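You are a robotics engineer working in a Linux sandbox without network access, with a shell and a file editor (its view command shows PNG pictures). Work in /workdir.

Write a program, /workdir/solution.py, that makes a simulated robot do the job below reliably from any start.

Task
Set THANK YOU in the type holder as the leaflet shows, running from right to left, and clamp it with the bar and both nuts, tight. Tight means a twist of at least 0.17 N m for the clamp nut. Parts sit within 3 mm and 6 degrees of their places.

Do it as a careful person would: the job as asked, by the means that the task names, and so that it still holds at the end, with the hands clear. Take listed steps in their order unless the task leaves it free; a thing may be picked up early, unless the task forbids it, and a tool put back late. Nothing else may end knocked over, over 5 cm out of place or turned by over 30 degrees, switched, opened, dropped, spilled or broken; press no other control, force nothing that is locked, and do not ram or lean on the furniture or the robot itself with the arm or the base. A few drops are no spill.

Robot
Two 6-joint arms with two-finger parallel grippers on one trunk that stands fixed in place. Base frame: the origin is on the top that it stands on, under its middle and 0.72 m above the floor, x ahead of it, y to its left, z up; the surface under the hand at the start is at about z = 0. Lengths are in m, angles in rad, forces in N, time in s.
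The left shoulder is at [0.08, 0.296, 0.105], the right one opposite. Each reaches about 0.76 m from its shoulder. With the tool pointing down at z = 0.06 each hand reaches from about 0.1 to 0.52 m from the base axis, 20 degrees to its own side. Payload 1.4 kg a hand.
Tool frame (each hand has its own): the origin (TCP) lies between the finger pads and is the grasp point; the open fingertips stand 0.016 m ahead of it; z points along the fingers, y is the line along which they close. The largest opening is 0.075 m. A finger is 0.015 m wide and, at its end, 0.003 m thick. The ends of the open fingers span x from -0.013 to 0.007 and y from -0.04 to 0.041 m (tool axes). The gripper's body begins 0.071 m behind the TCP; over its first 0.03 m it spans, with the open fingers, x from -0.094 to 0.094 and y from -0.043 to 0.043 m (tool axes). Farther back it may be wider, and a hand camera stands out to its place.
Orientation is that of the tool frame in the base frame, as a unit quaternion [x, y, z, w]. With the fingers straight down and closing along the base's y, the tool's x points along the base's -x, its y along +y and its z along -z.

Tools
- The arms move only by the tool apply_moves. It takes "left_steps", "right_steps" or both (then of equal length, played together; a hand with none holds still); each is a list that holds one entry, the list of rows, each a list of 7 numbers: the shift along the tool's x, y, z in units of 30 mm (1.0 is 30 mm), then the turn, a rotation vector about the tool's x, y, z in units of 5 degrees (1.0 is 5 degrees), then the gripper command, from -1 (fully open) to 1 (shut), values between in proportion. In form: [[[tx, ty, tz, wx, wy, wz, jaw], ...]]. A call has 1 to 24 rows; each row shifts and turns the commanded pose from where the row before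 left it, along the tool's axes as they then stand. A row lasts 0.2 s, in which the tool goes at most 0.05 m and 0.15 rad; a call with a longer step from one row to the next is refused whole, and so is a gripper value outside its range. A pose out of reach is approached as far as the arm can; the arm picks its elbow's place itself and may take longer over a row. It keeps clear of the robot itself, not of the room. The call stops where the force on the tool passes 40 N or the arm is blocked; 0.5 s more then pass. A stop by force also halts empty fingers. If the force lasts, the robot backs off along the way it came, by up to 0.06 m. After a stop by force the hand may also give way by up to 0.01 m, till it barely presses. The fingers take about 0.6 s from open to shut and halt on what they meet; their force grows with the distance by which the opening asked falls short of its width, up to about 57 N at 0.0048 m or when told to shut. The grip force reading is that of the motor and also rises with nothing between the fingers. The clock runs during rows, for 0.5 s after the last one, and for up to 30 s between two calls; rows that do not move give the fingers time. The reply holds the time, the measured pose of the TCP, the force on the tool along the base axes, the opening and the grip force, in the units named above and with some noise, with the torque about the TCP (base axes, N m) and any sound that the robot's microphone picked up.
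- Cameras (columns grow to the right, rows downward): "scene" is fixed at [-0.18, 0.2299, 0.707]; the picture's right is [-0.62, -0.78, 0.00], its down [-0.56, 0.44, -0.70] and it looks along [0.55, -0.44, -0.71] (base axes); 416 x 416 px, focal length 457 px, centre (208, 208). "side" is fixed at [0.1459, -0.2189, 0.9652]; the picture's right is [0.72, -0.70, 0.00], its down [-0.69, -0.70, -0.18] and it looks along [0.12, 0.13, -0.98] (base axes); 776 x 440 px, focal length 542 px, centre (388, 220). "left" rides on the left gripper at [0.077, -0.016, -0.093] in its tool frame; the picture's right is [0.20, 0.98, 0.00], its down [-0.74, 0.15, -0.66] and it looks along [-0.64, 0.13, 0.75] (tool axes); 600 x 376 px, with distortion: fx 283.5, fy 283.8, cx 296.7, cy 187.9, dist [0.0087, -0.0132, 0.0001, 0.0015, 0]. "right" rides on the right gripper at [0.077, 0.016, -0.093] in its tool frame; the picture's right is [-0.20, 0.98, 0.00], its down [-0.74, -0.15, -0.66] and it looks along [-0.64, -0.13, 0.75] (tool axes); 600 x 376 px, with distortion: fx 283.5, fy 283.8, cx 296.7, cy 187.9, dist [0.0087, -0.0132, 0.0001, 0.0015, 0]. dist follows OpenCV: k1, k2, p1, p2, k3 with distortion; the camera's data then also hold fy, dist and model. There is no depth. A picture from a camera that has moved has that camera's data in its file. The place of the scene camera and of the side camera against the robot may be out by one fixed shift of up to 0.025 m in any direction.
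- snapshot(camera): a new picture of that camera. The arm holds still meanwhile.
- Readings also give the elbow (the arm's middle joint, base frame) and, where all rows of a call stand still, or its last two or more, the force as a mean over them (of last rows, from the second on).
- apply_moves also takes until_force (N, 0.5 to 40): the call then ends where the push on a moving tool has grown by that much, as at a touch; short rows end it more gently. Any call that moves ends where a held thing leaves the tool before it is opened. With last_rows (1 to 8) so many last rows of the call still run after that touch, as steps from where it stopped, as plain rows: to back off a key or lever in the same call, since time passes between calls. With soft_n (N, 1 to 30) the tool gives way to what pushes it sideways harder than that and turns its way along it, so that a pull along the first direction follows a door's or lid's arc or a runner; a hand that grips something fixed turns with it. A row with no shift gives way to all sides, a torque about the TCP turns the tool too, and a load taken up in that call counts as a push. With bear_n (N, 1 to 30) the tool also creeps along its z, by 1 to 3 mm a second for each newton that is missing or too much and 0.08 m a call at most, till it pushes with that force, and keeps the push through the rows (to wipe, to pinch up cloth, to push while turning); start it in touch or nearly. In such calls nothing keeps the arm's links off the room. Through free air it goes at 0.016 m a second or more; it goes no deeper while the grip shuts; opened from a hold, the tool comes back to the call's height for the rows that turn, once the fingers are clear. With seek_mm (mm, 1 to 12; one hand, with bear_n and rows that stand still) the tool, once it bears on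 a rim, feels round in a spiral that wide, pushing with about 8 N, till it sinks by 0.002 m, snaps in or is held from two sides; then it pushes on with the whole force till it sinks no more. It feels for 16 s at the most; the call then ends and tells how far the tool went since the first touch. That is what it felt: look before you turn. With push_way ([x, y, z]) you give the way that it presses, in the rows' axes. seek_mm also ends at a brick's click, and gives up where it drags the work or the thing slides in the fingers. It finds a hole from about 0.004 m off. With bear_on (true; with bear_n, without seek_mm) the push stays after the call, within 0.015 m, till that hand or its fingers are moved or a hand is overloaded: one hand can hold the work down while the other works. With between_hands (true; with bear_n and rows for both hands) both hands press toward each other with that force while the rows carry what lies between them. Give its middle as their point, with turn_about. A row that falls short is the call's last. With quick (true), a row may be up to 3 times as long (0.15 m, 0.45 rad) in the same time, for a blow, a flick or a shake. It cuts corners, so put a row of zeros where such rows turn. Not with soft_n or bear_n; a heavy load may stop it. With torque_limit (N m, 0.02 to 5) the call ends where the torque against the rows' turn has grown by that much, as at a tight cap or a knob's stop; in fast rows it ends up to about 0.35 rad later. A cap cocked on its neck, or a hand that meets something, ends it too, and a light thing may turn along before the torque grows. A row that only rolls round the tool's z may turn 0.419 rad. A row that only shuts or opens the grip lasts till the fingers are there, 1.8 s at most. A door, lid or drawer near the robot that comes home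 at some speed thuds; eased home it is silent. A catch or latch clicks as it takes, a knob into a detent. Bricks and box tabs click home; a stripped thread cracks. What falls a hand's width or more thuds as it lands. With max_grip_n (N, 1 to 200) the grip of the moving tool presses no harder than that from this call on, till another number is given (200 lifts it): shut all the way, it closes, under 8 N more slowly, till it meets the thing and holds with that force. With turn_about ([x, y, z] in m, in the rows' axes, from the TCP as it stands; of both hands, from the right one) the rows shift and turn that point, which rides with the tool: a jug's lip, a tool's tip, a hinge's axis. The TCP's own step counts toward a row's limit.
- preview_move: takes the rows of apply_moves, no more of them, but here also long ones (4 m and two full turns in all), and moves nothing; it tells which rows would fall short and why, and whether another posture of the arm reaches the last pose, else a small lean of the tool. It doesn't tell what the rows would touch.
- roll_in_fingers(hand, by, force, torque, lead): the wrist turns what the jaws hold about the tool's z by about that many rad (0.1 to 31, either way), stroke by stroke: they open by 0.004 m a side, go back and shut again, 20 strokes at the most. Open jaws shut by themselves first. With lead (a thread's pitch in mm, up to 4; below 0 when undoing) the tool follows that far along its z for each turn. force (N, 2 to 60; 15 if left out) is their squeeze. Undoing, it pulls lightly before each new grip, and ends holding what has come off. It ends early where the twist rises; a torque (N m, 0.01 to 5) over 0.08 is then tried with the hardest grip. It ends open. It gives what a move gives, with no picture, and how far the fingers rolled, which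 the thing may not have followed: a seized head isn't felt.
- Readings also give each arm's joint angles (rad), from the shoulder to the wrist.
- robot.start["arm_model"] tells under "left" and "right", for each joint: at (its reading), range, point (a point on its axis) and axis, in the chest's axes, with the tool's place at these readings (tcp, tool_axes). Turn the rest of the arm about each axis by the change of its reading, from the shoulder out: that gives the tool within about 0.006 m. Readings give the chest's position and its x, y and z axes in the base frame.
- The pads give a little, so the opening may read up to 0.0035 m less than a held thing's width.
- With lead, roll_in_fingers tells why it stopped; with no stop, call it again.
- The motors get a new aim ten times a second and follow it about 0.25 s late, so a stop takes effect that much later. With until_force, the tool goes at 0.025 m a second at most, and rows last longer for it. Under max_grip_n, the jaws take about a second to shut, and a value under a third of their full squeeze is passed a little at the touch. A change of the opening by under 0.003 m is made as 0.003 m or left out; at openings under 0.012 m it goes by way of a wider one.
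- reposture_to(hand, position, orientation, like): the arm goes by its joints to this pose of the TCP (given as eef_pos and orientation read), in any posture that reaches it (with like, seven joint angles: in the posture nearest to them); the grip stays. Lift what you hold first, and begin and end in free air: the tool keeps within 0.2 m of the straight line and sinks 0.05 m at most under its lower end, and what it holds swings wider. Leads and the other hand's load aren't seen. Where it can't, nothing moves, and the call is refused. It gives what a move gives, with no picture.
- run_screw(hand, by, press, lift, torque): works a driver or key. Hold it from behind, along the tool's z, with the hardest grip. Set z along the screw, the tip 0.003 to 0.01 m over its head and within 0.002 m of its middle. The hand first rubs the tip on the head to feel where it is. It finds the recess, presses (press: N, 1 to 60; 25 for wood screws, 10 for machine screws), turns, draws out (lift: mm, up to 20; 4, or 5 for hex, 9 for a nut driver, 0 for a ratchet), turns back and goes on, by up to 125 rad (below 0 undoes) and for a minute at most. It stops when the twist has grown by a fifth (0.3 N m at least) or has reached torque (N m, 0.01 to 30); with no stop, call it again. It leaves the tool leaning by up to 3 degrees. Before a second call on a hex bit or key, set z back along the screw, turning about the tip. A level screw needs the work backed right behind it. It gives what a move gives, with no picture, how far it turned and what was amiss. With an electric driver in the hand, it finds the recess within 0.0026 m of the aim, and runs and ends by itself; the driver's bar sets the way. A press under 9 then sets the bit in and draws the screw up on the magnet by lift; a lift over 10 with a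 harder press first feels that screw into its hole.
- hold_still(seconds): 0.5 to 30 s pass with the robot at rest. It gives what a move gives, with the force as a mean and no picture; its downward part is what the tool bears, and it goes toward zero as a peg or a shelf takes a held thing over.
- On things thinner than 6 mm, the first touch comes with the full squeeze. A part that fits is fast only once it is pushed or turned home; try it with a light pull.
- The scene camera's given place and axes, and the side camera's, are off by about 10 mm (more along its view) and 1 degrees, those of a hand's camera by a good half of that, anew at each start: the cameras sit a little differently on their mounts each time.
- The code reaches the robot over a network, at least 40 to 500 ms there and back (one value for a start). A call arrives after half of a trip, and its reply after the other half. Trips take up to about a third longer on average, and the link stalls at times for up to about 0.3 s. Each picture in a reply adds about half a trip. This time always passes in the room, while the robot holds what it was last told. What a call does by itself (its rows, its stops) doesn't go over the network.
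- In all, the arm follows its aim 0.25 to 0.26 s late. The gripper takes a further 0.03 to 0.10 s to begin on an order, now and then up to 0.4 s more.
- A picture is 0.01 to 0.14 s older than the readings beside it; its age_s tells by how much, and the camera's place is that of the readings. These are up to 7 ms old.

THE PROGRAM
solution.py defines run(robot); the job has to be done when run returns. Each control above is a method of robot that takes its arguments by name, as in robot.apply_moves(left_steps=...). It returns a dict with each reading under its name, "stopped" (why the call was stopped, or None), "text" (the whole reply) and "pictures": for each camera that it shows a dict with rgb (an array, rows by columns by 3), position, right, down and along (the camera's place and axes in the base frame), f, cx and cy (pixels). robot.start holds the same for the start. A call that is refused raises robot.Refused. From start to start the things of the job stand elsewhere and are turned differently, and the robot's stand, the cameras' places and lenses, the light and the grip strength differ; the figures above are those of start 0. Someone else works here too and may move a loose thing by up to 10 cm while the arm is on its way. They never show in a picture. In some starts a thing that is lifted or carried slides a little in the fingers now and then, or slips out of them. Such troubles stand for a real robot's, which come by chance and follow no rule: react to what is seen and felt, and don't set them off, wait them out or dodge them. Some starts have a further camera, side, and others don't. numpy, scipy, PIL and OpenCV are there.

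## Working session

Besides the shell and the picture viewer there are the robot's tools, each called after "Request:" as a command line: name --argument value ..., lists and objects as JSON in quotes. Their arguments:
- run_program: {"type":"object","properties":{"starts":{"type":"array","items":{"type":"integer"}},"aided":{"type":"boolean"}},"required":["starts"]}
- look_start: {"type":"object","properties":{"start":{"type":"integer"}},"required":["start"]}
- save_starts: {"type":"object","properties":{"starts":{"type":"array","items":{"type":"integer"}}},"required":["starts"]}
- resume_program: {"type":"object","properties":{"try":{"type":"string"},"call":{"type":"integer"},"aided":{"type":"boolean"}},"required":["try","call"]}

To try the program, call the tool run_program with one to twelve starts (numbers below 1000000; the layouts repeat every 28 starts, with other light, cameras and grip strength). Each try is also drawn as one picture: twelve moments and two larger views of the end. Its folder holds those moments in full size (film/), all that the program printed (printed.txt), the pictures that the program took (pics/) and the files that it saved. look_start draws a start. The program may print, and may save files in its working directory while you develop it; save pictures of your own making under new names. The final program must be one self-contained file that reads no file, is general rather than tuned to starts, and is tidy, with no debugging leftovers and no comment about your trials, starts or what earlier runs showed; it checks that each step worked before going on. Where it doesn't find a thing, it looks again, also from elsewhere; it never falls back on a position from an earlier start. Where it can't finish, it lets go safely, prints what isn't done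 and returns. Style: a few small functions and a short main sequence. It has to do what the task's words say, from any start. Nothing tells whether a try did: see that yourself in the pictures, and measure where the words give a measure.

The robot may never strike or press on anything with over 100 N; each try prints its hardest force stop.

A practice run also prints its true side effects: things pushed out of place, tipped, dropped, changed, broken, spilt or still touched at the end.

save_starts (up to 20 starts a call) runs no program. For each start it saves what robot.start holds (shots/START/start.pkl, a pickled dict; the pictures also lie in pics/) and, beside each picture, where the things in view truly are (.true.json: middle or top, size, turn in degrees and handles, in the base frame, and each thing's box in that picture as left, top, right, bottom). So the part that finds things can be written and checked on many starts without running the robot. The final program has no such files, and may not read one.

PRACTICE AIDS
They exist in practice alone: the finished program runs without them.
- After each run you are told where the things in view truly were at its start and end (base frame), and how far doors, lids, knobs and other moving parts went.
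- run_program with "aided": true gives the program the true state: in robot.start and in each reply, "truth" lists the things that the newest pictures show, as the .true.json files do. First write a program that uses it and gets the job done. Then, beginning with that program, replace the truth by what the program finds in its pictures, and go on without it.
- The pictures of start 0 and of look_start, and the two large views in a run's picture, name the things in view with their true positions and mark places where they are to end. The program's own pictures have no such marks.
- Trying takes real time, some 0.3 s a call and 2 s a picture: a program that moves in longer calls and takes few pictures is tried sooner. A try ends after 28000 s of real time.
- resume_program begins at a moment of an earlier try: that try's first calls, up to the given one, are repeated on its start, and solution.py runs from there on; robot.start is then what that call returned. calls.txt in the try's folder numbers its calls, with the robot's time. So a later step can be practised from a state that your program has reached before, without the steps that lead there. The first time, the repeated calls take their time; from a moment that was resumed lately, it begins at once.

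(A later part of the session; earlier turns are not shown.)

```bash
cd /workdir; sed -n 172,224p src/b_view.py; cat src/d_motion.py src/f_grips.py
```

```text
def align(view, expected, stiffness, reaches):
    """Fit a view's pose to the landmarks. Gives the share of them that was found, and the information matrix."""
    view.pose = expected
    for reach in reaches:
        step, information, support = settle(*landmarks(view, reach), np.geomspace(reach / 2, max(.6, reach / 10), 5),
                                            stiffness, stiffness @ gap(expected, view.pose), .1)
        view.pose = nudge(view.pose, step)
    return support.sum() / (len(support) + 10), information


def find_mat(pictures):
    """The holder's frame in the robot's, roughly, from the fixed cameras."""
    cells = grid(np.arange(-.3, .9, .01), np.arange(-.8, .8, .01), [MAT_Z])
    green = []
    for view in map(View, pictures):
        pixels = view.project(cells)
        green.append(np.clip(view.sample(view.field('greenness'), pixels) * 8, -.5, 1) * view.inside(pixels))
    green = np.mean(green, 0).reshape(120, 160).astype(np.float32)
    best = []
    for angle in np.arange(0, 360, 2) * DEG:
        x, y, _ = (grid(np.arange(-35, 36), np.arange(-35, 36), [0]) * .01 @ frame(angle * EZ)[:3, :3]).T
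        beyond = np.maximum(np.abs(x) - MAT_X[1], np.abs(y - np.mean(MAT_Y)) - np.ptp(MAT_Y) / 2)
        holder = (np.abs(x) < HOLDER_X[1]) & (np.abs(y) < HOLDER_Y[1])
        match = cv2.filter2D(green, -1, np.where(holder, -1., np.where(beyond < 0, 1., -1. * (beyond < .04))).reshape(71, 71))
        match = np.where(cells @ heading(angle + np.pi / 2) > 0, match.ravel(), -np.inf)
        best.append((match.max(), angle, cells[match.argmax()] * [1, 1, 0]))
    _, angle, place = max(best, key=lambda entry: entry[0])
    return frame(angle * EZ, place)


def find_mount(views, nominal):
    """The hand camera's true pose in the tool frame, from the open fingers in its pictures."""
    lines = [FINGER_OUTER[:3], FINGER_OUTER[3:], FINGER_INNER, MM * np.array([(6.5, .7, 16), (6.5, 2.2, 16)])]
    points, directions = along([side for line in lines for side in both_fingers(line, OPEN)], 1.5 * MM).swapaxes(0, 1)
    view = View(dict(views[0].picture))
    view.pose = nominal
    view.field = {name: np.median([other.field(name) for other in views], 0) for name in ('edges', 'rough')}.get
    shifts = grid(*[np.arange(-24, 25, 1.5) * MM] * 3)
    wanted = doubled(view.normals(points, directions)[1])
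    score = [(view.sample(view.field('rough'), view.project(points - part[:, None])) * wanted).sum((1, 2))
             for part in np.array_split(shifts, 16)]
    view.pose = shifted(nominal, shifts[np.concatenate(score).argmax()])
    stiffness = np.diag(np.repeat([.02, .003], 3) ** -2)
    for reach in (4, 3, 2):
        lever, places, strengths = view.hits('edges', points, directions, reach)
        step, _, support = settle(-twist_rows(lever, points, view.eye), places, strengths,
                                  np.geomspace(reach / 2, .5, 5), stiffness, stiffness @ gap(nominal, view.pose))
        view.pose = nudge(view.pose, step)
    if support.mean() < .5:
        raise Trouble('the fingers are not recognised in the hand camera')
    return view.pose


# ---------------------------------------------------------------- moving and looking

SAFE_Z = .062
RESTS = [box((x - .004, x + .004), (.095, .145), (MAT_Z, .018)) for x in (-.07, .07)]
STUD_X, STUD_Y, STUD_Z = (.104, -.104), -.022, .042
STUDS = [box((x - .003, x + .003), (STUD_Y - .003, STUD_Y + .003), (HOLDER_Z, STUD_Z)) for x in STUD_X]
WRIST = [box((-.01, .105), (-.005, .04), (-.135, -.088)), box((-.09, 0), (-.045, .045), (-.27, -.105))]


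def down(yaw, pitch=0., roll=0.):
    """Tool poses with the fingers down and the camera looking along a heading."""
    yaw, pitch, roll = (np.asarray(angle)[..., None] for angle in (yaw, pitch, roll))
    return frame(yaw * EZ) @ np.diag([-1., 1, -1, 1]) @ frame(pitch * EY) @ frame(roll * EX)


def lifted(tools, height):
    """Tool poses drawn upward, in the plane of the fingers."""
    closing = tools[..., :3, 1]
    return shifted(tools, unit(EZ - closing * closing[..., 2:]) * height)


def leaflet(left=-.33, right=.3):
    return Solid([(x, y, z) for x in (left, right) for y, z in ((.209, 0), (.4, .265), (.42, 0))])


def furniture(arm):
    """The robot's pole and the arm's own foot."""
    base, foot = arm.ends(arm.state)[0], arm.chain.points[0] * (1 - EZ)
    ring = heading(np.arange(12) * np.pi / 6)
    return [Solid(carry(base, np.vstack([ring * radius, ring * radius + height * EZ]) + place))
            for place, radius, height in ((0, .055, .045), (0, .043, .12), (0, .028, .8), (foot, .045, .15))]


def hull(arm, load=()):
    """Points that span the hand and its load, in the tool frame."""
    return np.vstack([solid.corners for solid in hand_solids(max(arm.opening, arm.width)) + WRIST] + list(load))


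def aloft(arm, tools, load=(), height=SAFE_Z):
    """Whether the hand and its load are above all parts and off the tall things."""
    points = carry(tools, hull(arm, load))
    return (points[..., 2].min(-1) > height) & np.all([solid.distance(points).min(-1) > .008 for solid in arm.walls], 0)


def raised(arm, joints, load=()):
    """The nearest posture above the given one from which the arm can travel."""
    tool = arm.tool_at(joints)
    rise = max(0, SAFE_Z + .01 - carry(tool, hull(arm, load))[:, 2].min())
    out = unit((tool[:3, 3] - carry(arm.base, arm.chain.points)[0]) * (1 - EZ))
    steps = [np.r_[rise * EZ, np.cross(out, EZ) * lean] for lean in np.arange(0, 25, 3) * DEG]
    options, room = arm.solve(nudge(np.tile(tool, (len(steps), 1, 1)), np.array(steps)), joints)
    return options[np.argmax(np.minimum(room, .02))] if room.max() > 0 else joints


def route(arm, goal, load=(), then=()):
    """Postures that lead to a goal over all that lies on the table; none if it or those after it can't be reached."""
    start, end = raised(arm, arm.joints, load), raised(arm, goal, load)
    middle = arm.solve(shifted(down(np.pi / 2), [0, -.03, .13]))[0]
    for blend in (0, .25, .5, .75, 1):
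        vias = [np.r_[(posture + blend * (middle - posture))[:5], posture[5]] for posture in (start, end)]
        way = [start, *vias, end]
        path = np.concatenate([np.linspace(a, b, 12)[1:-1] for a, b in itertools.pairwise(way) if np.any(a != b)] + [vias])
        if (blend == 1 or aloft(arm, arm.tool_at(path), load, SAFE_Z - .008).all()) and arm.allows([*way, goal], then):
            return [*way, goal]
    return []


def approach(arm, tools, height, load=()):
    """Travel to a height over the first of some tool poses that the arm can come down to; gives its index."""
    for margin, (index, tool) in itertools.product((1.4, .5), enumerate(tools)):
        (hover, low), room = arm.solve(np.stack([lifted(tool, height), tool]))
        about = low + margin * BAND * np.sign(low - hover) * hadamard(8)[:, 1:7]
        if room.min() > 0 and (way := route(arm, hover, load, about)):
            arm.swing(*way)
            return index
    raise Trouble('there is no way to a pose')


def viewpoints(arm, targets, distance, step):
    """Postures from which the camera sees one of the targets just ahead of the fingers."""
    turns = down(*(grid(np.arange(0, 360, step), [-18, 5, 28], [-25, 0, 25]) * DEG).T)
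    rays = [(-.42, 0, .91)] + [(-.5, side, 1.03) for side in (-.4, 0, .4)] * (len(targets) < 5)
    spots = arm.mount[:3, 3] + distance * np.array(rays)
    tools = (frame(place=targets)[:, None, None] @ turns[:, None] @ frame(place=-spots)).reshape(-1, 4, 4)
    tools = tools[aloft(arm, tools, height=.05)]
    joints, room = arm.solve(tools)
    return joints[room > .06], tools[room > .06]


def choose_views(arm, targets, cells, distance, count, known=()):
    """Postures that show the cells well and from different sides, in a short order."""
    joints, tools = viewpoints(arm, targets, distance, 20 if len(targets) < 5 else 40)
    if not len(joints):
        return []
    lens = View(arm.robot.start['pictures'][arm.side])
    lens.pose, lens.mount = arm.mount, arm.mount

    def worth(tool):
        pixels = lens.project(carry(inv(tool), cells))
        rays = cells - (tool @ arm.mount)[..., None, :3, 3]
        sharp = np.minimum(1, distance / np.linalg.norm(rays, axis=-1)) ** 3 * -unit(rays)[..., 2]
        return sharp * lens.sample(cv2.erode(lens.field('free'), np.ones((25, 25)), borderValue=0), pixels), unit(rays)

    def served(gains, rays, gain, ray):
        return gains * (1 - gain * (.45 + .55 * np.exp(-np.linalg.norm(rays - ray, axis=-1) / .5)))

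    gains, rays = worth(tools)
    gains *= (1 - .8 * (1 + tools[:, 2, 2]))[:, None]
    for view in known:
        gains = served(gains, rays, *worth(view.tool))
    chosen, order = [], [arm.joints]
    for _ in range(min(count, len(joints))):
        best = (gains.sum(1) / (1 + .1 * np.abs(joints - arm.joints).max(1))).argmax()
        gains = served(gains, rays, *worth(tools[best]))
        chosen.append(joints[best])
    while chosen:
        order.append(chosen.pop(np.argmin(np.abs((chosen - order[-1]) * [3, 3, 3, 1, 1, 1]).max(1))))
    return order[1:]


def look(arm):
    return arm.locate(arm.snapshot())


def take_views(arm, postures):
    views = []
    for posture in postures:
        with contextlib.suppress(Trouble):
            if way := route(arm, posture):
                arm.swing(*way)
                views.append(look(arm))
    if len(views) < 2:
        raise Trouble('the arm gets to no place to look from')
    return views


def park(arm):
    """Lean the idle arm back, so that its hand clears the leaflet, and turn it away."""
    for turn, lean in ((arm.joints[0], -.8), (-.8, -.8), (-1.4, -.3)):
        arm.jump(np.r_[turn, lean, arm.chain.rest[2:]])


def prepare(robot):
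    """Park the left arm and calibrate the right one over the mat."""
    pictures = robot.start['pictures']
    holder = find_mat([pictures[name] for name in ('scene', 'side') if name in pictures])
    park(Arm(robot, 'left', holder))
    arm, views = Arm(robot, 'right', holder), []
    for x, y, yaw in ((.17, -.07, 90), (.1, -.02, 30), (-.05, -.02, 20), (-.12, -.07, 90), (-.1, .04, 165), (.08, .01, 130)):
        joints, room = arm.solve(shifted(down(yaw * DEG + np.array([0, -.3, .3, -.6])), [x, y, .12]))
        with contextlib.suppress(Trouble):
            if room.max() > .03:
                arm.swing(joints[np.argmax(room > .03)])
                views.append(arm.snapshot())
    arm.calibrate(views)
    arm.walls = [leaflet(), *furniture(arm)]
    return arm, views


# ---------------------------------------------------------------- grips and their planning

PINCH = .012 * EZ
PAD = MM * grid([-3.5, -.5, 2.5, 5.5], [0], [9, 12, 15])
SLACK = 5 * MM
HOVER = .028


def skin(solid, step):
    """Points on a solid's corners and on the lines between them."""
    return np.vstack([solid.corners, along(list(itertools.combinations(solid.corners, 2)), step)[:, 0]])


def thinned(points, step):
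    return points[np.unique((points / step).round(), axis=0, return_index=True)[1]]


FINGER_SKIN = np.vstack([thinned(skin(Solid(part), step), step) for part, step in zip(FINGER, (.004, .011, .016))])
BODY_SKIN = np.vstack([thinned(skin(solid, .016), .016 + .02 * i) for i, solid in enumerate([PALM, *WRIST])])
HAND_SKIN = np.vstack([*both_fingers(FINGER_SKIN, 0), BODY_SKIN])
HAND_DOUBT = .025 * np.linalg.norm(HAND_SKIN - PINCH, axis=1, keepdims=True) * EZ
HAND_SIDE = np.repeat([.5, -.5, 0], [len(FINGER_SKIN), len(FINGER_SKIN), len(BODY_SKIN)])[:, None] * EY


def hand_points(tools, widths):
    return carry(tools, HAND_SKIN + HAND_SIDE * np.reshape(widths, (-1, 1, 1)))


def clear_of(solids, tools, width):
    points = carry(tools, np.vstack(both_fingers(FINGER_SKIN[FINGER_SKIN[:, 2] > -.02], width)))
    return np.min([solid.distance(points).min(1) for solid in solids], 0)


class Relief:
    """The heights of solids on a millimetre grid, widened by several margins."""

    SIZE, MARGINS = 1200, (1, 2, 4, 7)

    def __init__(self, solids):
        heights = np.zeros((self.SIZE, self.SIZE), np.float32)
        for solid in solids:
            i, j = np.mgrid[tuple(map(slice, self.cells(solid.corners.min(0)), np.add(self.cells(solid.corners.max(0)), 1)))]
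            points = np.dstack([i - self.SIZE / 2, j - self.SIZE / 2, 0 * i]) * MM
            roof = solid.normals[:, 2] > 1e-3
            points[..., 2] = ((points @ solid.normals[roof].T + solid.offsets[roof]) / -solid.normals[roof, 2]).min(-1)
            heights[i, j] = np.maximum(heights[i, j], points[..., 2] * (solid.distance(points) < .3 * MM))
        self.layers = np.dstack([cv2.dilate(heights, cv2.getStructuringElement(cv2.MORPH_ELLIPSE, (2 * m + 1, 2 * m + 1)))
                                 for m in self.MARGINS])

    def cells(self, points):
        return tuple(np.clip(np.round(points[..., k] / MM).astype(int) + self.SIZE // 2, 0, self.SIZE - 1) for k in (0, 1))

    def headroom(self, points):
        """For each margin, how far a set of points stays above the solids."""
        return (points[..., 2:] - self.layers[self.cells(points)]).min(-2)


def pinches(shape, seats, width, pitches, offsets, heights):
    """Grips in a shape's frame: tool poses, widths and the cost of a poor hold.

    The fingers close along the y axis of a seat, at offsets along its x axis. They go as far down
    its z axis as the shape allows, and stay some heights above that.
    """
    local = frame(place=np.outer(offsets, EX) * MM)[:, None] @ down(0., np.array(pitches) * DEG) @ frame(place=-PINCH)
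    tools = (seats[:, None] @ local.reshape(-1, 4, 4)).reshape(-1, 4, 4)
    ups = np.repeat(seats[:, :3, 2], len(tools) // len(seats), 0) * MM

    def free(tools):
        return np.minimum(*[clear_of(shape.solids, tools, width + 2 * slack) for slack in (1.2 * MM, SLACK)]) > 1.1 * MM

    for _ in range(8):
        tools = shifted(tools, .5 * ups * ~free(tools)[:, None])
    tools = np.concatenate([shifted(tools, height * ups) for height in heights])
    cover = np.any([solid.distance(carry(tools, PAD)) < .3 * MM for solid in shape.solids], 0).mean(1)
    good = (cover > .3) & free(tools)
    snag = (shape is not BAR) & (clear_of(shape.solids, tools, width + SLACK) < 2.2 * MM)
    return tools[good], np.full(good.sum(), width), (3 * (1 - cover) ** 2 + 1.5 * snag)[good]


def seats(yaws, place, roll=0):
    """Seats for grips at a place in millimetres, rolled about the shape's x axis."""
    return frame(roll * DEG * EX, np.array(place) * MM) @ frame(np.outer(yaws, EZ) * DEG)


@functools.cache
def grips_of(shape):
    if shape is NUT:
        kinds = [(seats(range(0, 360, 15), (0, 0, 6)), 2 * NUT_RADIUS, range(-70, 71, 10), (-2, 0, 2), (0, 1, 2, 3))]
    elif shape is BAR:
        pitches, offsets = range(-40, 41, 10), (0, -20, 20, -40, 40)
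        kinds = [(seats((0, 180), (0, 0, 9.6)), .006, pitches, offsets, (0, 1.4))]
        kinds += [(seats((0, 180), (0, -9 * side, 2), 90 * side), .004, pitches, offsets, (0, 1.4)) for side in (1, -1)]
        for roll in (22, 30, 38, 46):
            width = .015 * np.cos(roll * DEG) + .012 * np.sin(roll * DEG)
            kinds += [(seats((0, 180), (0, -4.5 * side, 6), roll * side), width, pitches, offsets, (-1, 0, 1)) for side in (1, -1)]
    else:
        around, top = range(0, 360, 8), 20 if shape is SPACER else 23
        kinds = [(seats((0, 180), (0, 2.5, 14.8)), .018, range(0, 360, 6), np.linspace(-4.4, 4.4, 9), (0, 1.7)),
                 (seats((90, 270), (0, 2.5, 6.5)), shape.width, around, (-2.5, 0, 2.5), (0, 5, 9.5)),
                 (seats((0, 180), (0, 2.5, top / 2), 90), top * MM, around, (-3.5, -2, 0, 2, 3.5), (0,))]
    return [np.concatenate(column) for column in zip(*[pinches(shape, *kind) for kind in kinds])]


def fit_for_work(shape, tools, margin, beside):
    """Which grips let a part be put into its final place, perhaps beside another type."""
    square = np.abs(tools[:, 1, 1]) > .98
    if shape is NUT:
        return (tools[:, 2, 2] < -.99) & (np.linalg.norm(tools[:, :2, 3], axis=1) < .004 - margin) & (tools[:, 2, 3] < .0215 - margin)
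    if shape is BAR:
        return square & (tools[:, 2, 2] < -.85) & (np.abs(tools[:, 0, 3] + PINCH[2] * tools[:, 0, 2]) < .03)
    neighbour, rim = box((shape.width / 2, .03), (-.0095, .0145), (0, .023)), box((-.2, .2), (-.1, .1), (0, .0102))
    return square & (tools[:, 2, 2] < -.8) & (clear_of([rim, neighbour][:1 + beside], tools, .018) > margin)


def effort(arm, tools, widths, relief):
    """How awkward it is to bring the open hand to poses; infinite where it can't be done."""
    cost = np.full(len(tools), np.inf)
    able = np.flatnonzero(tools[:, 2, 2] < -.5)
    headroom = relief.headroom(hand_points(tools[able], widths[able] + 2 * SLACK) - HAND_DOUBT)
    able, headroom = able[headroom[:, 0] > 0], headroom[headroom[:, 0] > 0]
    if len(able):
        room = arm.solve(np.stack([tools[able], lifted(tools[able], HOVER)]))[1].min(0)
        tight = np.clip(1 - headroom / .003, 0, 1) @ [1, 1.5, .8, .7] + 3 * np.maximum(0, 1 - room / .2)
        lean = np.linalg.norm(tools[able, :2, 2], axis=1)
        cost[able] = np.where(room > .04, tight + 1.5 * lean + 5 * lean ** 3, np.inf)
    return cost


class Stop:
    """A way to set a part down in between: the pose it comes to rest in and those it may be released in."""

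    def __init__(self, shape, rest, yaw, place):
        size = np.ptp(carry(rest, shape.corners), axis=0)
        safe = np.minimum(np.arctan(size[[1, 0, 1, 0], None] / size[2]) / DEG - 15, 33)
        count, angles = {NUT: (6, (20, 40)), BAR: (2, (15, 30, 42, 54))}.get(shape, (4, [safe]))
        leans = np.vstack([0 * EX, *[angle * DEG * heading(np.arange(count) * 2 * np.pi / count) for angle in angles]])
        self.releases = grounded(shape, frame(yaw * EZ) @ frame(leans) @ rest, place)
        self.pose, self.penalties, self.rest = self.releases[0], 2.3 * np.linalg.norm(leans, axis=1) ** .5, np.inf

    def efforts(self, arm, tools, widths, relief):
        return np.array([effort(arm, pose @ tools, widths, relief) for pose in self.releases]) + self.penalties[:, None]


def weigh_stops(stops, efforts, holds, final):
    """The cost of getting a part to its place from each grip, by way of as many stops as it takes."""
    onward = final
    for _ in range(3):
        for stop, costs in zip(stops, efforts):
            stop.rest = 4 + (costs[0] + holds + onward).min()
        onward = np.min([final] + [costs.min(0) + stop.rest for stop, costs in zip(stops, efforts)], 0)
    return onward
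```

```bash
cd /workdir; cat src/g_bench.py src/h_hands.py
```

```text
# ---------------------------------------------------------------- what lies on the table

FIXED = [HOLDER, *RESTS, *STUDS]
SLOTTED = [box(SLOT_X, SLOT_Y, (0, SLOT_Z)), *[box(HOLDER_X, y, (0, HOLDER_Z)) for y in zip(HOLDER_Y, SLOT_Y)],
           *[box(x, HOLDER_Y, (0, HOLDER_Z)) for x in zip(HOLDER_X, SLOT_X)]]
ON_HOLDER = grid(np.linspace(-.105, .105, 7), [-.018, .018], [HOLDER_Z + .005])
TABLE = grid(np.arange(-.32, .33, .03), np.arange(-.23, .22, .03), [.015])


def apart(a, b):
    return np.linalg.norm((np.asarray(a) - b)[..., :2], axis=-1)


def vacant(points, solids):
    return np.all([solid.distance(points) > 2.5 * MM for solid in solids if solid is not HOLDER], 0)


class Bench:
    """The arm and what it knows of the parts: those still loose, those in place and the one in the hand."""

    def __init__(self, arm):
        self.arm, self.loose, self.placed, self.surveys = arm, [], [], 0
        self.held = self.grip = self.goals = None
        self.doubtful = []  # places that may not be free
        self.spoilt = []  # tool poses at which a grasp failed

    @property
    def carried(self):
        """The pose of the held part."""
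        return self.arm.tool @ inv(self.grip)

    def solids(self, but=None):
        return FIXED + [solid for part in self.loose + self.placed if part is not but for solid in part.solids]

    def relief(self, but=None):
        return Relief([MAT, *SLOTTED, *self.solids(but)[1:], *self.arm.walls])

    def survey(self, views=()):
        """Look over the whole table, each time from other places and a little farther out."""
        arm, scale = self.arm, [1 + .09 * (self.surveys % 3)] * 2 + [1]
        targets = grid(np.linspace(-.27, .27, 7), np.linspace(-.17, .17, 5), [.015]) * scale
        views = [*views, *take_views(arm, choose_views(arm, targets, TABLE * scale, .21, 22 - len(views), views))]
        self.surveys += 1
        arm.walls[0] = find_leaflet(views)
        if all(part.shape is not BAR for part in self.placed):
            self.loose = [part for part in self.loose if part.shape is not BAR] + [find_bar(views, FIXED, arm.walls)]
        self.scan(views, np.zeros(3), np.inf)
        self.loose.sort(key=lambda part: -part.score)

    def scan(self, views, middle, radius):
        """Recognise anew the small parts that lie about a place. Missing ones are sought on the holder too."""
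        known = [part for part in self.loose if part.shape is not BAR and apart(part.middle, middle) < radius]
        tried = [part.middle for part in known if self.examine(part.middle, views, part)]
        lost = len(tried) < len(known)
        for _ in range(2):
            places = suspects(views, self.solids(), self.arm.walls)
            for place in places[apart(places, middle) < radius][:25]:
                if all(apart(place, other) > .008 for other in tried) and all(apart(place, part.middle) > .016 for part in self.loose):
                    tried.append(place)
                    self.examine(place, views)
        if lost or radius == np.inf and self.surveys > 1:
            for place in ON_HOLDER[apart(ON_HOLDER, middle) < radius]:
                self.examine(place, views)

    def examine(self, place, views, former=None):
        """Note the part that the views show at a place, if any, instead of a former one."""
        solids = self.solids(former)
        views = nearest_views(views, place, solids)
        if len(views) < 2:
            return False
        span = 18 if ground(place) > MAT_Z else 9
        shifts = grid(*[np.arange(-span, span + 1, 1.8) * MM] * 2, [0])
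        shifts = shifts[vacant(place + shifts, solids) | ~shifts.round(4).any(1)]
        part = recognise(place, shifts, views, solids + [MAT])
        self.loose = [other for other in self.loose if other is not former]
        found = part.score > (15 if ground(part.middle) == SLOT_Z else 22) and part.support > .51 and vacant(part.middle, solids)
        if found or former: print('examine', found, former and former.shape.name, part.shape.name, part.middle * 1000, round(np.arccos(min(1, part.pose[2, 2])) / DEG), round(part.score), round(part.support, 2), len(views))  #DEV
        if found:
            self.loose.append(part)
        elif former:
            self.doubtful.append(place)
        return found

    def close_views(self, part):
        """Views of a part's place from several sides."""
        long = part.shape is BAR
        targets = carry(part.pose, part.shape.middle + np.outer([-.09, 0, .09] if long else [0], EX))
        cells = (targets[:, None] + grid([-.02, 0, .02], [-.02, 0, .02], [0])).reshape(-1, 3)
        return take_views(self.arm, choose_views(self.arm, targets, cells, .17, 3 + long))

    def inspect(self, part):
        """Look at a loose part's place and note what is there now."""
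        views = self.close_views(part)
        if part.shape is not BAR:
            self.scan(views, part.middle, .06)
        else:
            self.loose.remove(part)
            bar = fit_bar(part.pose @ frame(place=BAR.middle), views, self.solids())
            print('inspect bar', gap(bar.pose, part.pose) * np.repeat([1000, 57.3], 3), round(bar.score), round(bar.support, 2))  #DEV
            self.loose += [bar] * bool(bar.support > .45)

    def candidates(self, shape):
        kinds = [shape] + sorted(UNREAD * (shape.name in LETTERS), key=lambda kind: abs(kind.width - shape.width))
        return sorted((part for kind in kinds for part in self.loose if part.shape is kind), key=lambda part: ground(part.middle) <= MAT_Z)

    def find(self, shape):
        """A loose part of a shape, or else a type that can't be read as it lies, just seen from close by."""
        for _ in range(5):
            count = len(self.loose)
            for part in self.candidates(shape)[:1]:
                with contextlib.suppress(Trouble):
                    self.inspect(part)
                for found in self.candidates(shape):
                    if apart(found.middle, part.middle) < .06:
                        return found
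            if len(self.loose) < count or not self.candidates(shape):
                self.survey()
        raise Failure(f'the {shape.name} is not found')

    def sight(self, part, views):
        """Whether close views show a part about where it should be; if so, its pose is corrected."""
        turns = nudge(np.tile(part.pose, (7, 1, 1)), np.outer(np.arange(-3, 4) * 6 * DEG * (part.shape is not NUT), np.eye(6)[5]))
        poses = search(part.shape, turns, grid(*[np.arange(-8, 9) * MM] * 2, [0]), views, 2)
        solids, spread = self.solids(part), LEVEL if views[0].support > LOCATED else LOOSE
        fits = refine(part.shape, np.vstack([poses, part.pose[None]]), views, solids, spread)
        found = max(fits, key=lambda fit: (vacant(fit.middle, solids), fit.score))
        print('sight', part.shape.name, gap(found.pose, part.pose) * np.repeat([1000, 57.3], 3), round(found.score), round(found.support, 2), round(views[0].support, 2))  #DEV
        if found.support > .45:
            part.pose = found.pose
        return found.support > .45

    def free_places(self, part):
        """Places on the mat with room around them, the best first; for the bar, its rests."""
        if part.shape is BAR:
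            return [np.array([0, .12, .018])]
        places = grid(np.arange(-.24, .241, .01), np.arange(-.06, .15, .01), [MAT_Z])
        room = np.min([solid.distance(places + .006 * EZ) for solid in self.solids(part)] +
                      [np.maximum(apart(places, place) - .015, .02) for place in self.doubtful], 0)
        costs = .05 * apart(places, [0, 0, 0]) - np.minimum(room, .045)
        return places[distinct(frame(place=places / 15), costs, 3)]

    def release(self, pose):
        """Note that the held part has left the hand, about at a pose."""
        part, self.held = self.held, None
        part.pose = pose
        self.loose.insert(0, part)
        return part

    def accept(self, part):
        self.loose.remove(part)
        self.placed.append(part)


# ---------------------------------------------------------------- picking and placing

ROUGHLY, CLOSELY = MM * np.array([[2.5, 2.5, 3, 30, 30, 30], [1.2, 1.2, 1, 25, 25, 25]])
FIRM, SLID, TURNED = MM * np.array([[.8, .3, .1, 10, 12, 10], [.2, .3, 2, 10, 80, 10], [1, .5, .7, 30, 80, 30]])


def check_hold(bench):
    """Look at the held part and correct the tool's pose on it, allowing for a slide in the fingers."""
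    arm, shape, pose = bench.arm, bench.held.shape, inv(bench.grip)
    view = copy.copy(look(arm))
    view.pose = view.mount

    def fit(across, outward, pitches, spread):
        steps = grid(across, [0], outward, [0], pitches, [0]) * np.repeat([MM, DEG], 3)
        return refine(shape, frame(steps[:, 3:], steps[:, :3] + PINCH) @ shifted(pose, -PINCH), [view], [], spread, (3, 2))[0]

    found = fit([-.8, 0, .8], [0], [0], FIRM)
    moved = max(fit(np.arange(-6, 7, 1.5), [0], [0], FIRM), fit([0], range(-4, 9, 2), range(-27, 28, 9), SLID), key=lambda part: part.score)
    scores = round(found.score), round(moved.score), 'MOVED' * int(moved.score > 1.45 * found.score + 3)  #DEV
    if moved.score > 1.45 * found.score + 3:
        found = refine(shape, moved.pose[None], [view], [], TURNED)[0]
    print('hold', shape.name, gap(found.pose, pose) * np.repeat([1000, 57.3], 3), *scores[:2], round(found.support, 2), arm.width, scores[2])  #DEV
    if arm.width < 0 or found.support < .3:
        raise Trouble(f'the {shape.name} is not in the hand')
    bench.grip = inv(found.pose)


def grasp(bench, part, grips, openings):
    """Pick a part up by the first of some grips that the arm gets to. The fingers centre it and square it."""
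    arm = bench.arm
    arm.opening = openings[0]
    try:
        chosen = approach(arm, part.pose @ grips, HOVER)
    except Trouble:
        bench.spoilt += list(part.pose @ grips)
        raise
    grip, arm.opening = grips[chosen], openings[chosen]
    bench.spoilt.append(part.pose @ grip)
    for height, leeway in ((.012, ROUGHLY), (0, CLOSELY)):
        if not bench.sight(part, [look(arm)]):
            raise Trouble(f'the {part.shape.name} is not where it was')
        arm.reach(lifted(part.pose @ grip, height), leeway)
    arm.grip(0)
    bench.loose.remove(part)
    error = gap(inv(part.pose @ grip) @ arm.tool, np.eye(4)) * [1, 0, 1, 0, 1, 0]
    bench.held, bench.grip = part, grip @ frame(error[3:], error[:3])
    arm.follow(shifted(arm.tool, HOVER * EZ))
    check_hold(bench)
    bench.spoilt.pop()


def carry_over(bench, poses, height):
    """Bring the held part to a height over the first of some poses that the arm gets to; gives its index."""
    return approach(bench.arm, poses @ bench.grip, height, [carry(inv(bench.grip), bench.held.shape.corners)])


def let_go(bench, pose, slack=4 * MM):
    """Relax the arm, open the fingers a little and draw them off the part, which is left at a pose."""
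    bench.arm.jump(bench.arm.joints)
    bench.arm.grip(bench.arm.width + 2 * slack)
    part = bench.release(pose)
    bench.arm.follow(lifted(bench.arm.tool, HOVER))
    return part


class Plan:
    """The ways to get a part to one of its goals from each grip, directly or by stops for a new grip."""

    def __init__(self, bench, part, goals):
        self.bench, self.part, self.goals = bench, part, goals
        self.grips, self.widths, self.holds = grips_of(part.shape)
        self.relief, self.places, self.stops, self.efforts = bench.relief(part), list(bench.free_places(part)), [], []
        self.onward = self.final = self.finishing(self.grips, self.widths, 1.5 * MM).min(0)

    def finishing(self, grips, widths, margin):
        """For each goal and grip, the effort of bringing the part into all of the goal's poses."""
        arm, fit = self.bench.arm, fit_for_work(self.part.shape, grips, margin, bool(self.bench.placed))
        costs, relief = np.full((len(self.goals), len(grips)), np.inf), Relief(arm.walls)
        costs[:, fit] = np.max([[effort(arm, pose @ grips[fit], widths[fit], relief) for pose in goal] for goal in self.goals], 1)
        return costs + 5 * grips[:, 0, 2] ** 2

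    def extend(self):
        """Take the stops at one more place into account."""
        shape, place = self.part.shape, self.places.pop(0)
        upward = self.part.pose[2, 2]
        rests = shape.rests[:1 if upward > .7 or shape is BAR else 4 if upward > -.3 else 6]
        yaws = {BAR: (0, 180), NUT: range(0, 360, 60)}.get(shape, range(0, 360, 30))
        self.stops += [Stop(shape, rest, yaw * DEG, place) for rest in rests for yaw in yaws]
        self.efforts += [stop.efforts(self.bench.arm, self.grips, self.widths, self.relief) for stop in self.stops[len(self.efforts):]]
        self.onward = weigh_stops(self.stops, self.efforts, self.holds, self.final)

    def first_grips(self, directly):
        """The best grips on the part as it lies, and how wide to open for them: less where room is short."""
        taking = np.array([effort(self.bench.arm, self.part.pose @ self.grips, self.widths - less, self.relief) + less / (1.5 * MM)
                           for less in (0, SLACK)]) + self.holds
        for tool in self.bench.spoilt:
            taking += 3 * np.exp(-np.sum((gap(self.part.pose @ self.grips, tool) / np.repeat([.01, .25], 3)) ** 2, 1))
        while self.places and np.isfinite(taking).any() and (taking + self.onward).min() > (14 if self.stops else 5.5 * directly):
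            self.extend()
        costs = taking.min(0) + self.onward
        print('plan', self.part.shape.name, len(self.stops), costs.min().round(1), taking[:, costs.argmin()], 'tool z', (self.part.pose @ self.grips[costs.argmin()])[:3, 2], self.grips[costs.argmin()][:3, 3] * 1000)  #DEV
        best = distinct(self.grips, costs, 14)
        if not best:
            raise Trouble(f'there is no way to grip the {self.part.shape.name}')
        return self.grips[best], (self.widths + SLACK * (2 - taking.argmin(0)))[best]

    def next_stops(self):
        """The best poses to release the held part in, and those that it comes to rest in."""
        arm, costs = self.bench.arm, []
        while True:
            costs += [stop.efforts(arm, self.bench.grip[None], np.array([arm.width]), self.relief)[:, 0] for stop in self.stops[len(costs):]]
            totals = np.array([cost + min(stop.rest, 50) for stop, each in zip(self.stops, costs) for cost in each])
            if not self.places or totals.min(initial=np.inf) < 14:
                break
            self.extend()
        poses = np.array([(release, stop.pose) for stop in self.stops for release in stop.releases])
        return poses[distinct(poses[:, 0], totals, 8)].swapaxes(0, 1)


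def set_down(bench, plan):
    """Put the held part down where it can be gripped better."""
    arm, (releases, rests) = bench.arm, plan.next_stops()
    best = carry_over(bench, releases, .02)
    print('set_down', best, releases[best][:3, 3] * 1000, releases[best][:3, 2], (releases[best] @ bench.grip)[:3, 2])  #DEV
    with contextlib.suppress(Trouble):
        check_hold(bench)
    arm.reach(shifted(releases[best], .005 * EZ) @ bench.grip, ROUGHLY)
    if gap(bench.carried, releases[best])[2] > .011:
        bench.doubtful.append(releases[best][:3, 3])
        raise Trouble('something is in the way')
    arm.follow(shifted(releases[best], -2 * MM * EZ) @ bench.grip)
    let_go(bench, rests[best])


def fetch(bench, shape, goals):
    """Get a part into the hand so that it can be put at one of the goals, regripping as needed.

    A goal is a list of poses that the part has to take. Gives the first pose of the goal chosen.
    """
    bench.goals = goals
    for _ in range(7):
        part = bench.find(shape)
        plan = Plan(bench, part, goals)
        grasp(bench, part, *plan.first_grips(part.shape is shape))
        costs = plan.finishing(bench.grip[None], np.array([bench.arm.width]), 0)[:, 0]
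        if part.shape is shape and costs.min() < min([np.inf] + [stop.rest + 2 for stop in plan.stops]):
            return goals[costs.argmin(), 0]
        set_down(bench, plan)
    raise Trouble(f'the {shape.name} could not be gripped well')


def rise(arm):
    with contextlib.suppress(Trouble):
        arm.swing(raised(arm, arm.joints), free=False, pace=.4)


def recover(bench):
    """After a mishap, put down what is in the hand, or note where it was lost, and get the hand clear."""
    arm, part = bench.arm, bench.held
    for _ in range(3):
        if bench.held and arm.width > 0:
            rise(arm)
            with contextlib.suppress(Trouble):
                set_down(bench, Plan(bench, part, bench.goals))
    if arm.opening == 0:
        arm.grip(max(arm.width, .02) + 2 * SLACK)
    if bench.held:
        place = bench.carried[:3, 3]
        bench.release(grounded(part.shape, bench.carried, np.r_[place[:2], ground(place)]))
    rise(arm)


def attempt(step, bench, *arguments):
    """Do a step, starting it anew after a mishap."""
    for tries_left in range(4, -1, -1):
        try:
            return step(bench, *arguments)
        except (Trouble, ValueError, IndexError) as trouble:
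            print(f'{step.__name__}: {trouble}')
            if not isinstance(trouble, Trouble): import traceback; print(traceback.format_exc())  #DEV
            recover(bench)
            if not tries_left:
                raise Failure(trouble) from trouble
```

```bash
cd /workdir; cat src/i_job.py; cat dev/z9.py; cat dev/build.py
```

```text
# ---------------------------------------------------------------- the job

ROW = [SPACER, *map(LETTERS.get, 'THANK'), SPACER, *map(LETTERS.get, 'YOU'), SPACER]
ROW_X = SLOT_X[1] - np.cumsum([shape.width for shape in ROW]) + [shape.width / 2 for shape in ROW]
SEATED_Z = HOLDER_Z + .004
TWIST = .26


def seat_type(bench, index):
    """Tip a type into the slot foot first, square it on the wall, and push it up to its neighbour."""
    arm, x = bench.arm, ROW_X[index]
    goal = fetch(bench, ROW[index], frame([[0 * EX, 15 * DEG * EX]], [x, np.mean(SLOT_Y), SLOT_Z]))

    def pose(along_slot, off_wall, over_rim, tilt=0):
        foot = np.array([x, SLOT_Y[0], HOLDER_Z]) + MM * np.array([along_slot, off_wall, over_rim])
        return frame(tilt * DEG * EX, foot) @ frame(place=.0115 * EY)

    def move(*steps):
        for step in steps:
            arm.follow(pose(*step) @ bench.grip)
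            print(' step', step, gap(arm.tool, pose(*step) @ bench.grip) * np.repeat([1000, 57.3], 3), arm.reading('ft_force'))  #DEV

    side = 1 if index == len(ROW) - 1 else -6
    carry_over(bench, pose(-6, 3, 3, 12)[None], .015)
    for _ in range(6):
        check_hold(bench)
        arm.reach(pose(-6, 3, 3, 12) @ bench.grip, CLOSELY)
        check_hold(bench)
        move(*[(2, 3, 3, 12)] * (side > 0), (side, 3, -4, 12), (side, -7, -5, 10), (side, -7, -6, -2), (side, -4, -9, -1))
        if bench.carried[2, 3] < HOLDER_Z - .004:
            break
        print('RETRY')  #DEV
        move((side, 0, 8))
    else:
        raise Trouble(f'the {ROW[index].name} does not go into the slot')
    move((3, 0, -8), (0, 0, -11))
    part = let_go(bench, goal)

    def sits(views):
        return bench.sight(part, views) and np.all(np.abs(gap(part.pose, pose(-1, 0, -9))) < [.003, .002, .002, .09, .09, .09])

    if not (sits([look(arm)]) or sits(bench.close_views(part))):
        raise Trouble(f'the {part.shape.name} does not sit in the slot')
    bench.accept(part)


def peck(bench, entry, leeway, depth):
    """Hover over the pose at which a hole meets its stud, then sink on the shoulder alone, which keeps the aim.

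    Gives the pose that the held part gets to.
    """
    arm = bench.arm
    arm.follow(shifted(entry, .007 * EZ) @ bench.grip)
    check_hold(bench)
    tool = entry @ bench.grip
    posture = arm.postures(tool)
    upward = np.eye(6)[1] / arm.slopes(posture)[1, 2]
    arm.reach(arm.tool_at(posture + .004 * upward), leeway, 6)
    arm.swing(arm.posture + (tool[2, 3] - depth - arm.tool[2, 3]) * upward, free=False, pace=.1)
    check_hold(bench)
    print('peck', gap(bench.carried, entry) * np.repeat([1000, 57.3], 3))  #DEV
    return bench.carried


def dithers(count):
    """Small shifts on a widening spiral, for tries after the first ones."""
    turns = np.maximum(0, np.arange(count) - 2)
    return .5 * MM * np.sqrt(turns)[:, None] * heading(2.4 * turns)


def lay_bar(bench):
    """Lower the bar over both studs."""
    goal = fetch(bench, BAR, frame(np.outer([0, np.pi], EZ), [0, STUD_Y, HOLDER_Z])[:, None])
    entry = shifted(goal, (STUD_Z - HOLDER_Z) * EZ)
    carry_over(bench, entry[None], .018)
    for shift in dithers(14):
        pose = peck(bench, shifted(entry, shift), MM * np.array([.8, .8, 2.5, 20, 10, 7]), .007)
        if carry(pose, np.outer(STUD_X, EX))[:, 2].max() < STUD_Z - .003:
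            break
    else:
        raise Trouble('the bar does not go over the studs')
    bench.arm.follow(shifted(goal, -MM * EZ) @ bench.grip)
    let_go(bench, goal, 3 * MM)
    bar = bench.find(BAR)
    if np.abs(carry(bar.pose, BAR.corners) - carry(goal, BAR.corners)).max() > 2.5 * MM:
        raise Trouble('the bar does not lie on the holder')
    bar.pose = goal
    bench.accept(bar)


def nut_height(arm, x):
    """How high the nut on a stud is."""
    seeds = frame(place=grid([x], [STUD_Y], np.arange(SEATED_Z, STUD_Z, MM)))
    nut = refine(NUT, seeds, [look(arm)], [], [.0003, .0003, .002, .01, .01, .1])[0]
    print('nut', nut.pose[:3, 3] * 1000, round(nut.support, 2))  #DEV
    if nut.support < .45:
        raise Trouble('the nut is not on its stud')
    return nut.pose[2, 3]


def ring(arm, x, height):
    """The postures, in clockwise order, in which the fingers hold a nut on a stud."""
    joints, room = arm.solve(shifted(down(np.arange(0, 360, 7.5) * DEG), [x, STUD_Y, height + .018]))
    joints = joints[room > .15]
    return joints[np.argsort(joints[:, 5])]


def wind_to(arm, postures, index):
    """Turn the open hand about a nut to one of its postures."""
    now = np.abs(postures[:, 5] - arm.joints[5]).argmin()
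    arm.swing(*postures[np.linspace(now, index, abs(now - index) + 1).astype(int)])


def spin(arm, x, height):
    """Turn a nut through one stroke with a grip so light that it slips once the nut is seated."""
    arm.reach(arm.tool_at(ring(arm, x, height)[0]), CLOSELY)
    arm.grip(0, 10)
    with contextlib.suppress(Trouble):
        arm.swing(*ring(arm, x, max(SEATED_Z, height - .6 * MM))[1:], free=False)
    arm.grip(2 * NUT_RADIUS + 2 * SLACK)


def tighten(arm, x):
    """Turn a seated nut with the full grip; gives the twist beyond what the same turn takes with open fingers."""
    postures = ring(arm, x, SEATED_Z)
    first = np.abs(postures[:, 5] + 20 * DEG).argmin()

    def twists(limits):
        for posture, limit in zip(postures[first + 1:], limits):
            arm.swing(posture, free=False, pace=.3)
            yield arm.reading('wrist_torque')[2]
            print(' twist', arm.reading('wrist_torque'), limit, arm.reading('ft_force'), [k for k in arm.reply if 'sound' in k])  #DEV
            if arm.reading('wrist_torque')[2] > limit:
                return

    wind_to(arm, postures, first)
    idle = np.array(list(twists([np.inf] * 7)))
    wind_to(arm, postures, first)
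    look(arm)
    arm.reach(arm.tool_at(postures[first]), CLOSELY)
    arm.grip(0)
    twist = max(loaded - empty for loaded, empty in zip(twists(idle + TWIST), idle))
    arm.grip(2 * NUT_RADIUS + 2 * SLACK)
    return twist


def put_nut(bench, x):
    """Set a nut on a stud."""
    goal = fetch(bench, NUT, frame(np.outer(np.arange(0, 360, 30) * DEG, EZ), [x, STUD_Y, STUD_Z])[:, None])
    carry_over(bench, goal[None], .015)
    for shift in dithers(10):
        if peck(bench, shifted(goal, shift), MM * np.array([.7, .7, 2.5, 25, 25, 100]), .005)[2, 3] < STUD_Z - MM:
            break
    else:
        raise Trouble('the nut does not go on its stud')
    bench.arm.grip(2 * NUT_RADIUS + 2 * SLACK)
    nut = bench.release(goal)
    nut_height(bench.arm, x)
    bench.accept(nut)


def clamp(bench, x):
    """Put a nut on a stud, unless one is there, run it down and tighten it."""
    arm = bench.arm
    nut = next((part for part in bench.placed if part.shape is NUT and apart(part.middle, [x, STUD_Y, 0]) < .01), None)
    if nut:
        arm.opening = 2 * NUT_RADIUS + 2 * SLACK
        approach(arm, arm.tool_at(ring(arm, x, STUD_Z)), HOVER)
    else:
        put_nut(bench, x)
    height = nut_height(arm, x)
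    for _ in range(18):
        wind_to(arm, ring(arm, x, height + MM), 0)
        height = nut_height(arm, x)
        spin(arm, x, height)
        if height < SEATED_Z + .4 * MM and tighten(arm, x) > .8 * TWIST:
            return rise(arm)
    raise Trouble('the nut does not get tight')


def retire(arm):
    """Take the open hand well away from the work."""
    with contextlib.suppress(Trouble):
        rise(arm)
        approach(arm, shifted(down(np.array([90, 45, 135]) * DEG), [.1, -.05, .16]), 0)


def run(robot):
    steps = [(f'the {shape.name} at place {index + 1} from the right', seat_type, index) for index, shape in enumerate(ROW)]
    steps += [('the bar', lay_bar), ('the right nut', clamp, STUD_X[0]), ('the left nut', clamp, STUD_X[1])]
    try:
        arm, views = prepare(robot)
        bench = Bench(arm)
        try:
            attempt(Bench.survey, bench, views)
            while steps:
                checkpoint(bench, 14 - len(steps))  #DEV
                attempt(steps[0][1], bench, *steps[0][2:])
                steps.pop(0)
        finally:
            retire(arm)
        print('THANK YOU is set and clamped.')
    except Failure as failure:
        print(f'Stopped, as {failure}. Not done: {", ".join(step[0] for step in steps)}.')
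from again import *
from main import *
import time
np.set_printoptions(suppress=True,linewidth=200,precision=2)
goals=frame([[0 * EX, 15 * DEG * EX]], [ROW_X[10], np.mean(SLOT_Y), SLOT_Z])
for run,tag,at in (('034_start83',10,(-.179,-.095,0)),('035_start71',0,(-.105,-.124,0)),('035_start60',0,(-.152,-.2,0)),('034_start72',6,(-.107,-.2,0))):
    b=bench_of(run,tag);part=min(b.loose,key=lambda p:apart(p.middle,at));arm=b.arm
    print(run,part.middle*1000)
    t=time.time();p=Plan(b,part,goals)
    while p.places:p.extend()
    tools=part.pose@p.grips;tk=effort(arm,tools,p.widths,p.relief)+p.holds;print(time.time()-t)
    foot=carry(arm.ends(arm.state)[0],arm.chain.points)[0]
    for w in set(p.widths):
        s=np.flatnonzero((p.widths==w)&np.isfinite(tk));print(' width',w,len(s),np.isfinite(p.onward[s]).sum())
        r=apart(hand_points(tools[s],p.widths[s]+.01)[:,:2*len(FINGER_SKIN)],foot).min(1)*1000 if len(s) else []
        for k in np.argsort(r)[::-1][:5]:
            i=s[k];print('   ',round(r[k]),tk[i].round(1),p.onward[i].round(1),tools[i,:3,2],arm.solve(tools[i])[0])
import sys,glob,re
src=''.join(open(f).read() for f in sorted(glob.glob('/workdir/src/*.py')))
open('/workdir/dev/main.py','w').write(src+'\ndef checkpoint(*a):pass\n')
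clean=''.join(l for l in src.splitlines(True) if not l.rstrip().endswith('#DEV'))
mode=sys.argv[1] if len(sys.argv)>1 else 'main'
if mode=='final': open('/workdir/solution.py','w').write(clean)
elif mode!='none':
    exp='' if mode=='main' else open(f'/workdir/dev/{mode}.py').read()
    wrap=open('/workdir/dev/wrap.py').read()
    open('/workdir/solution.py','w').write(src+'\n'+exp+'\n'+wrap)
print(len(clean.splitlines()),'lines')
```

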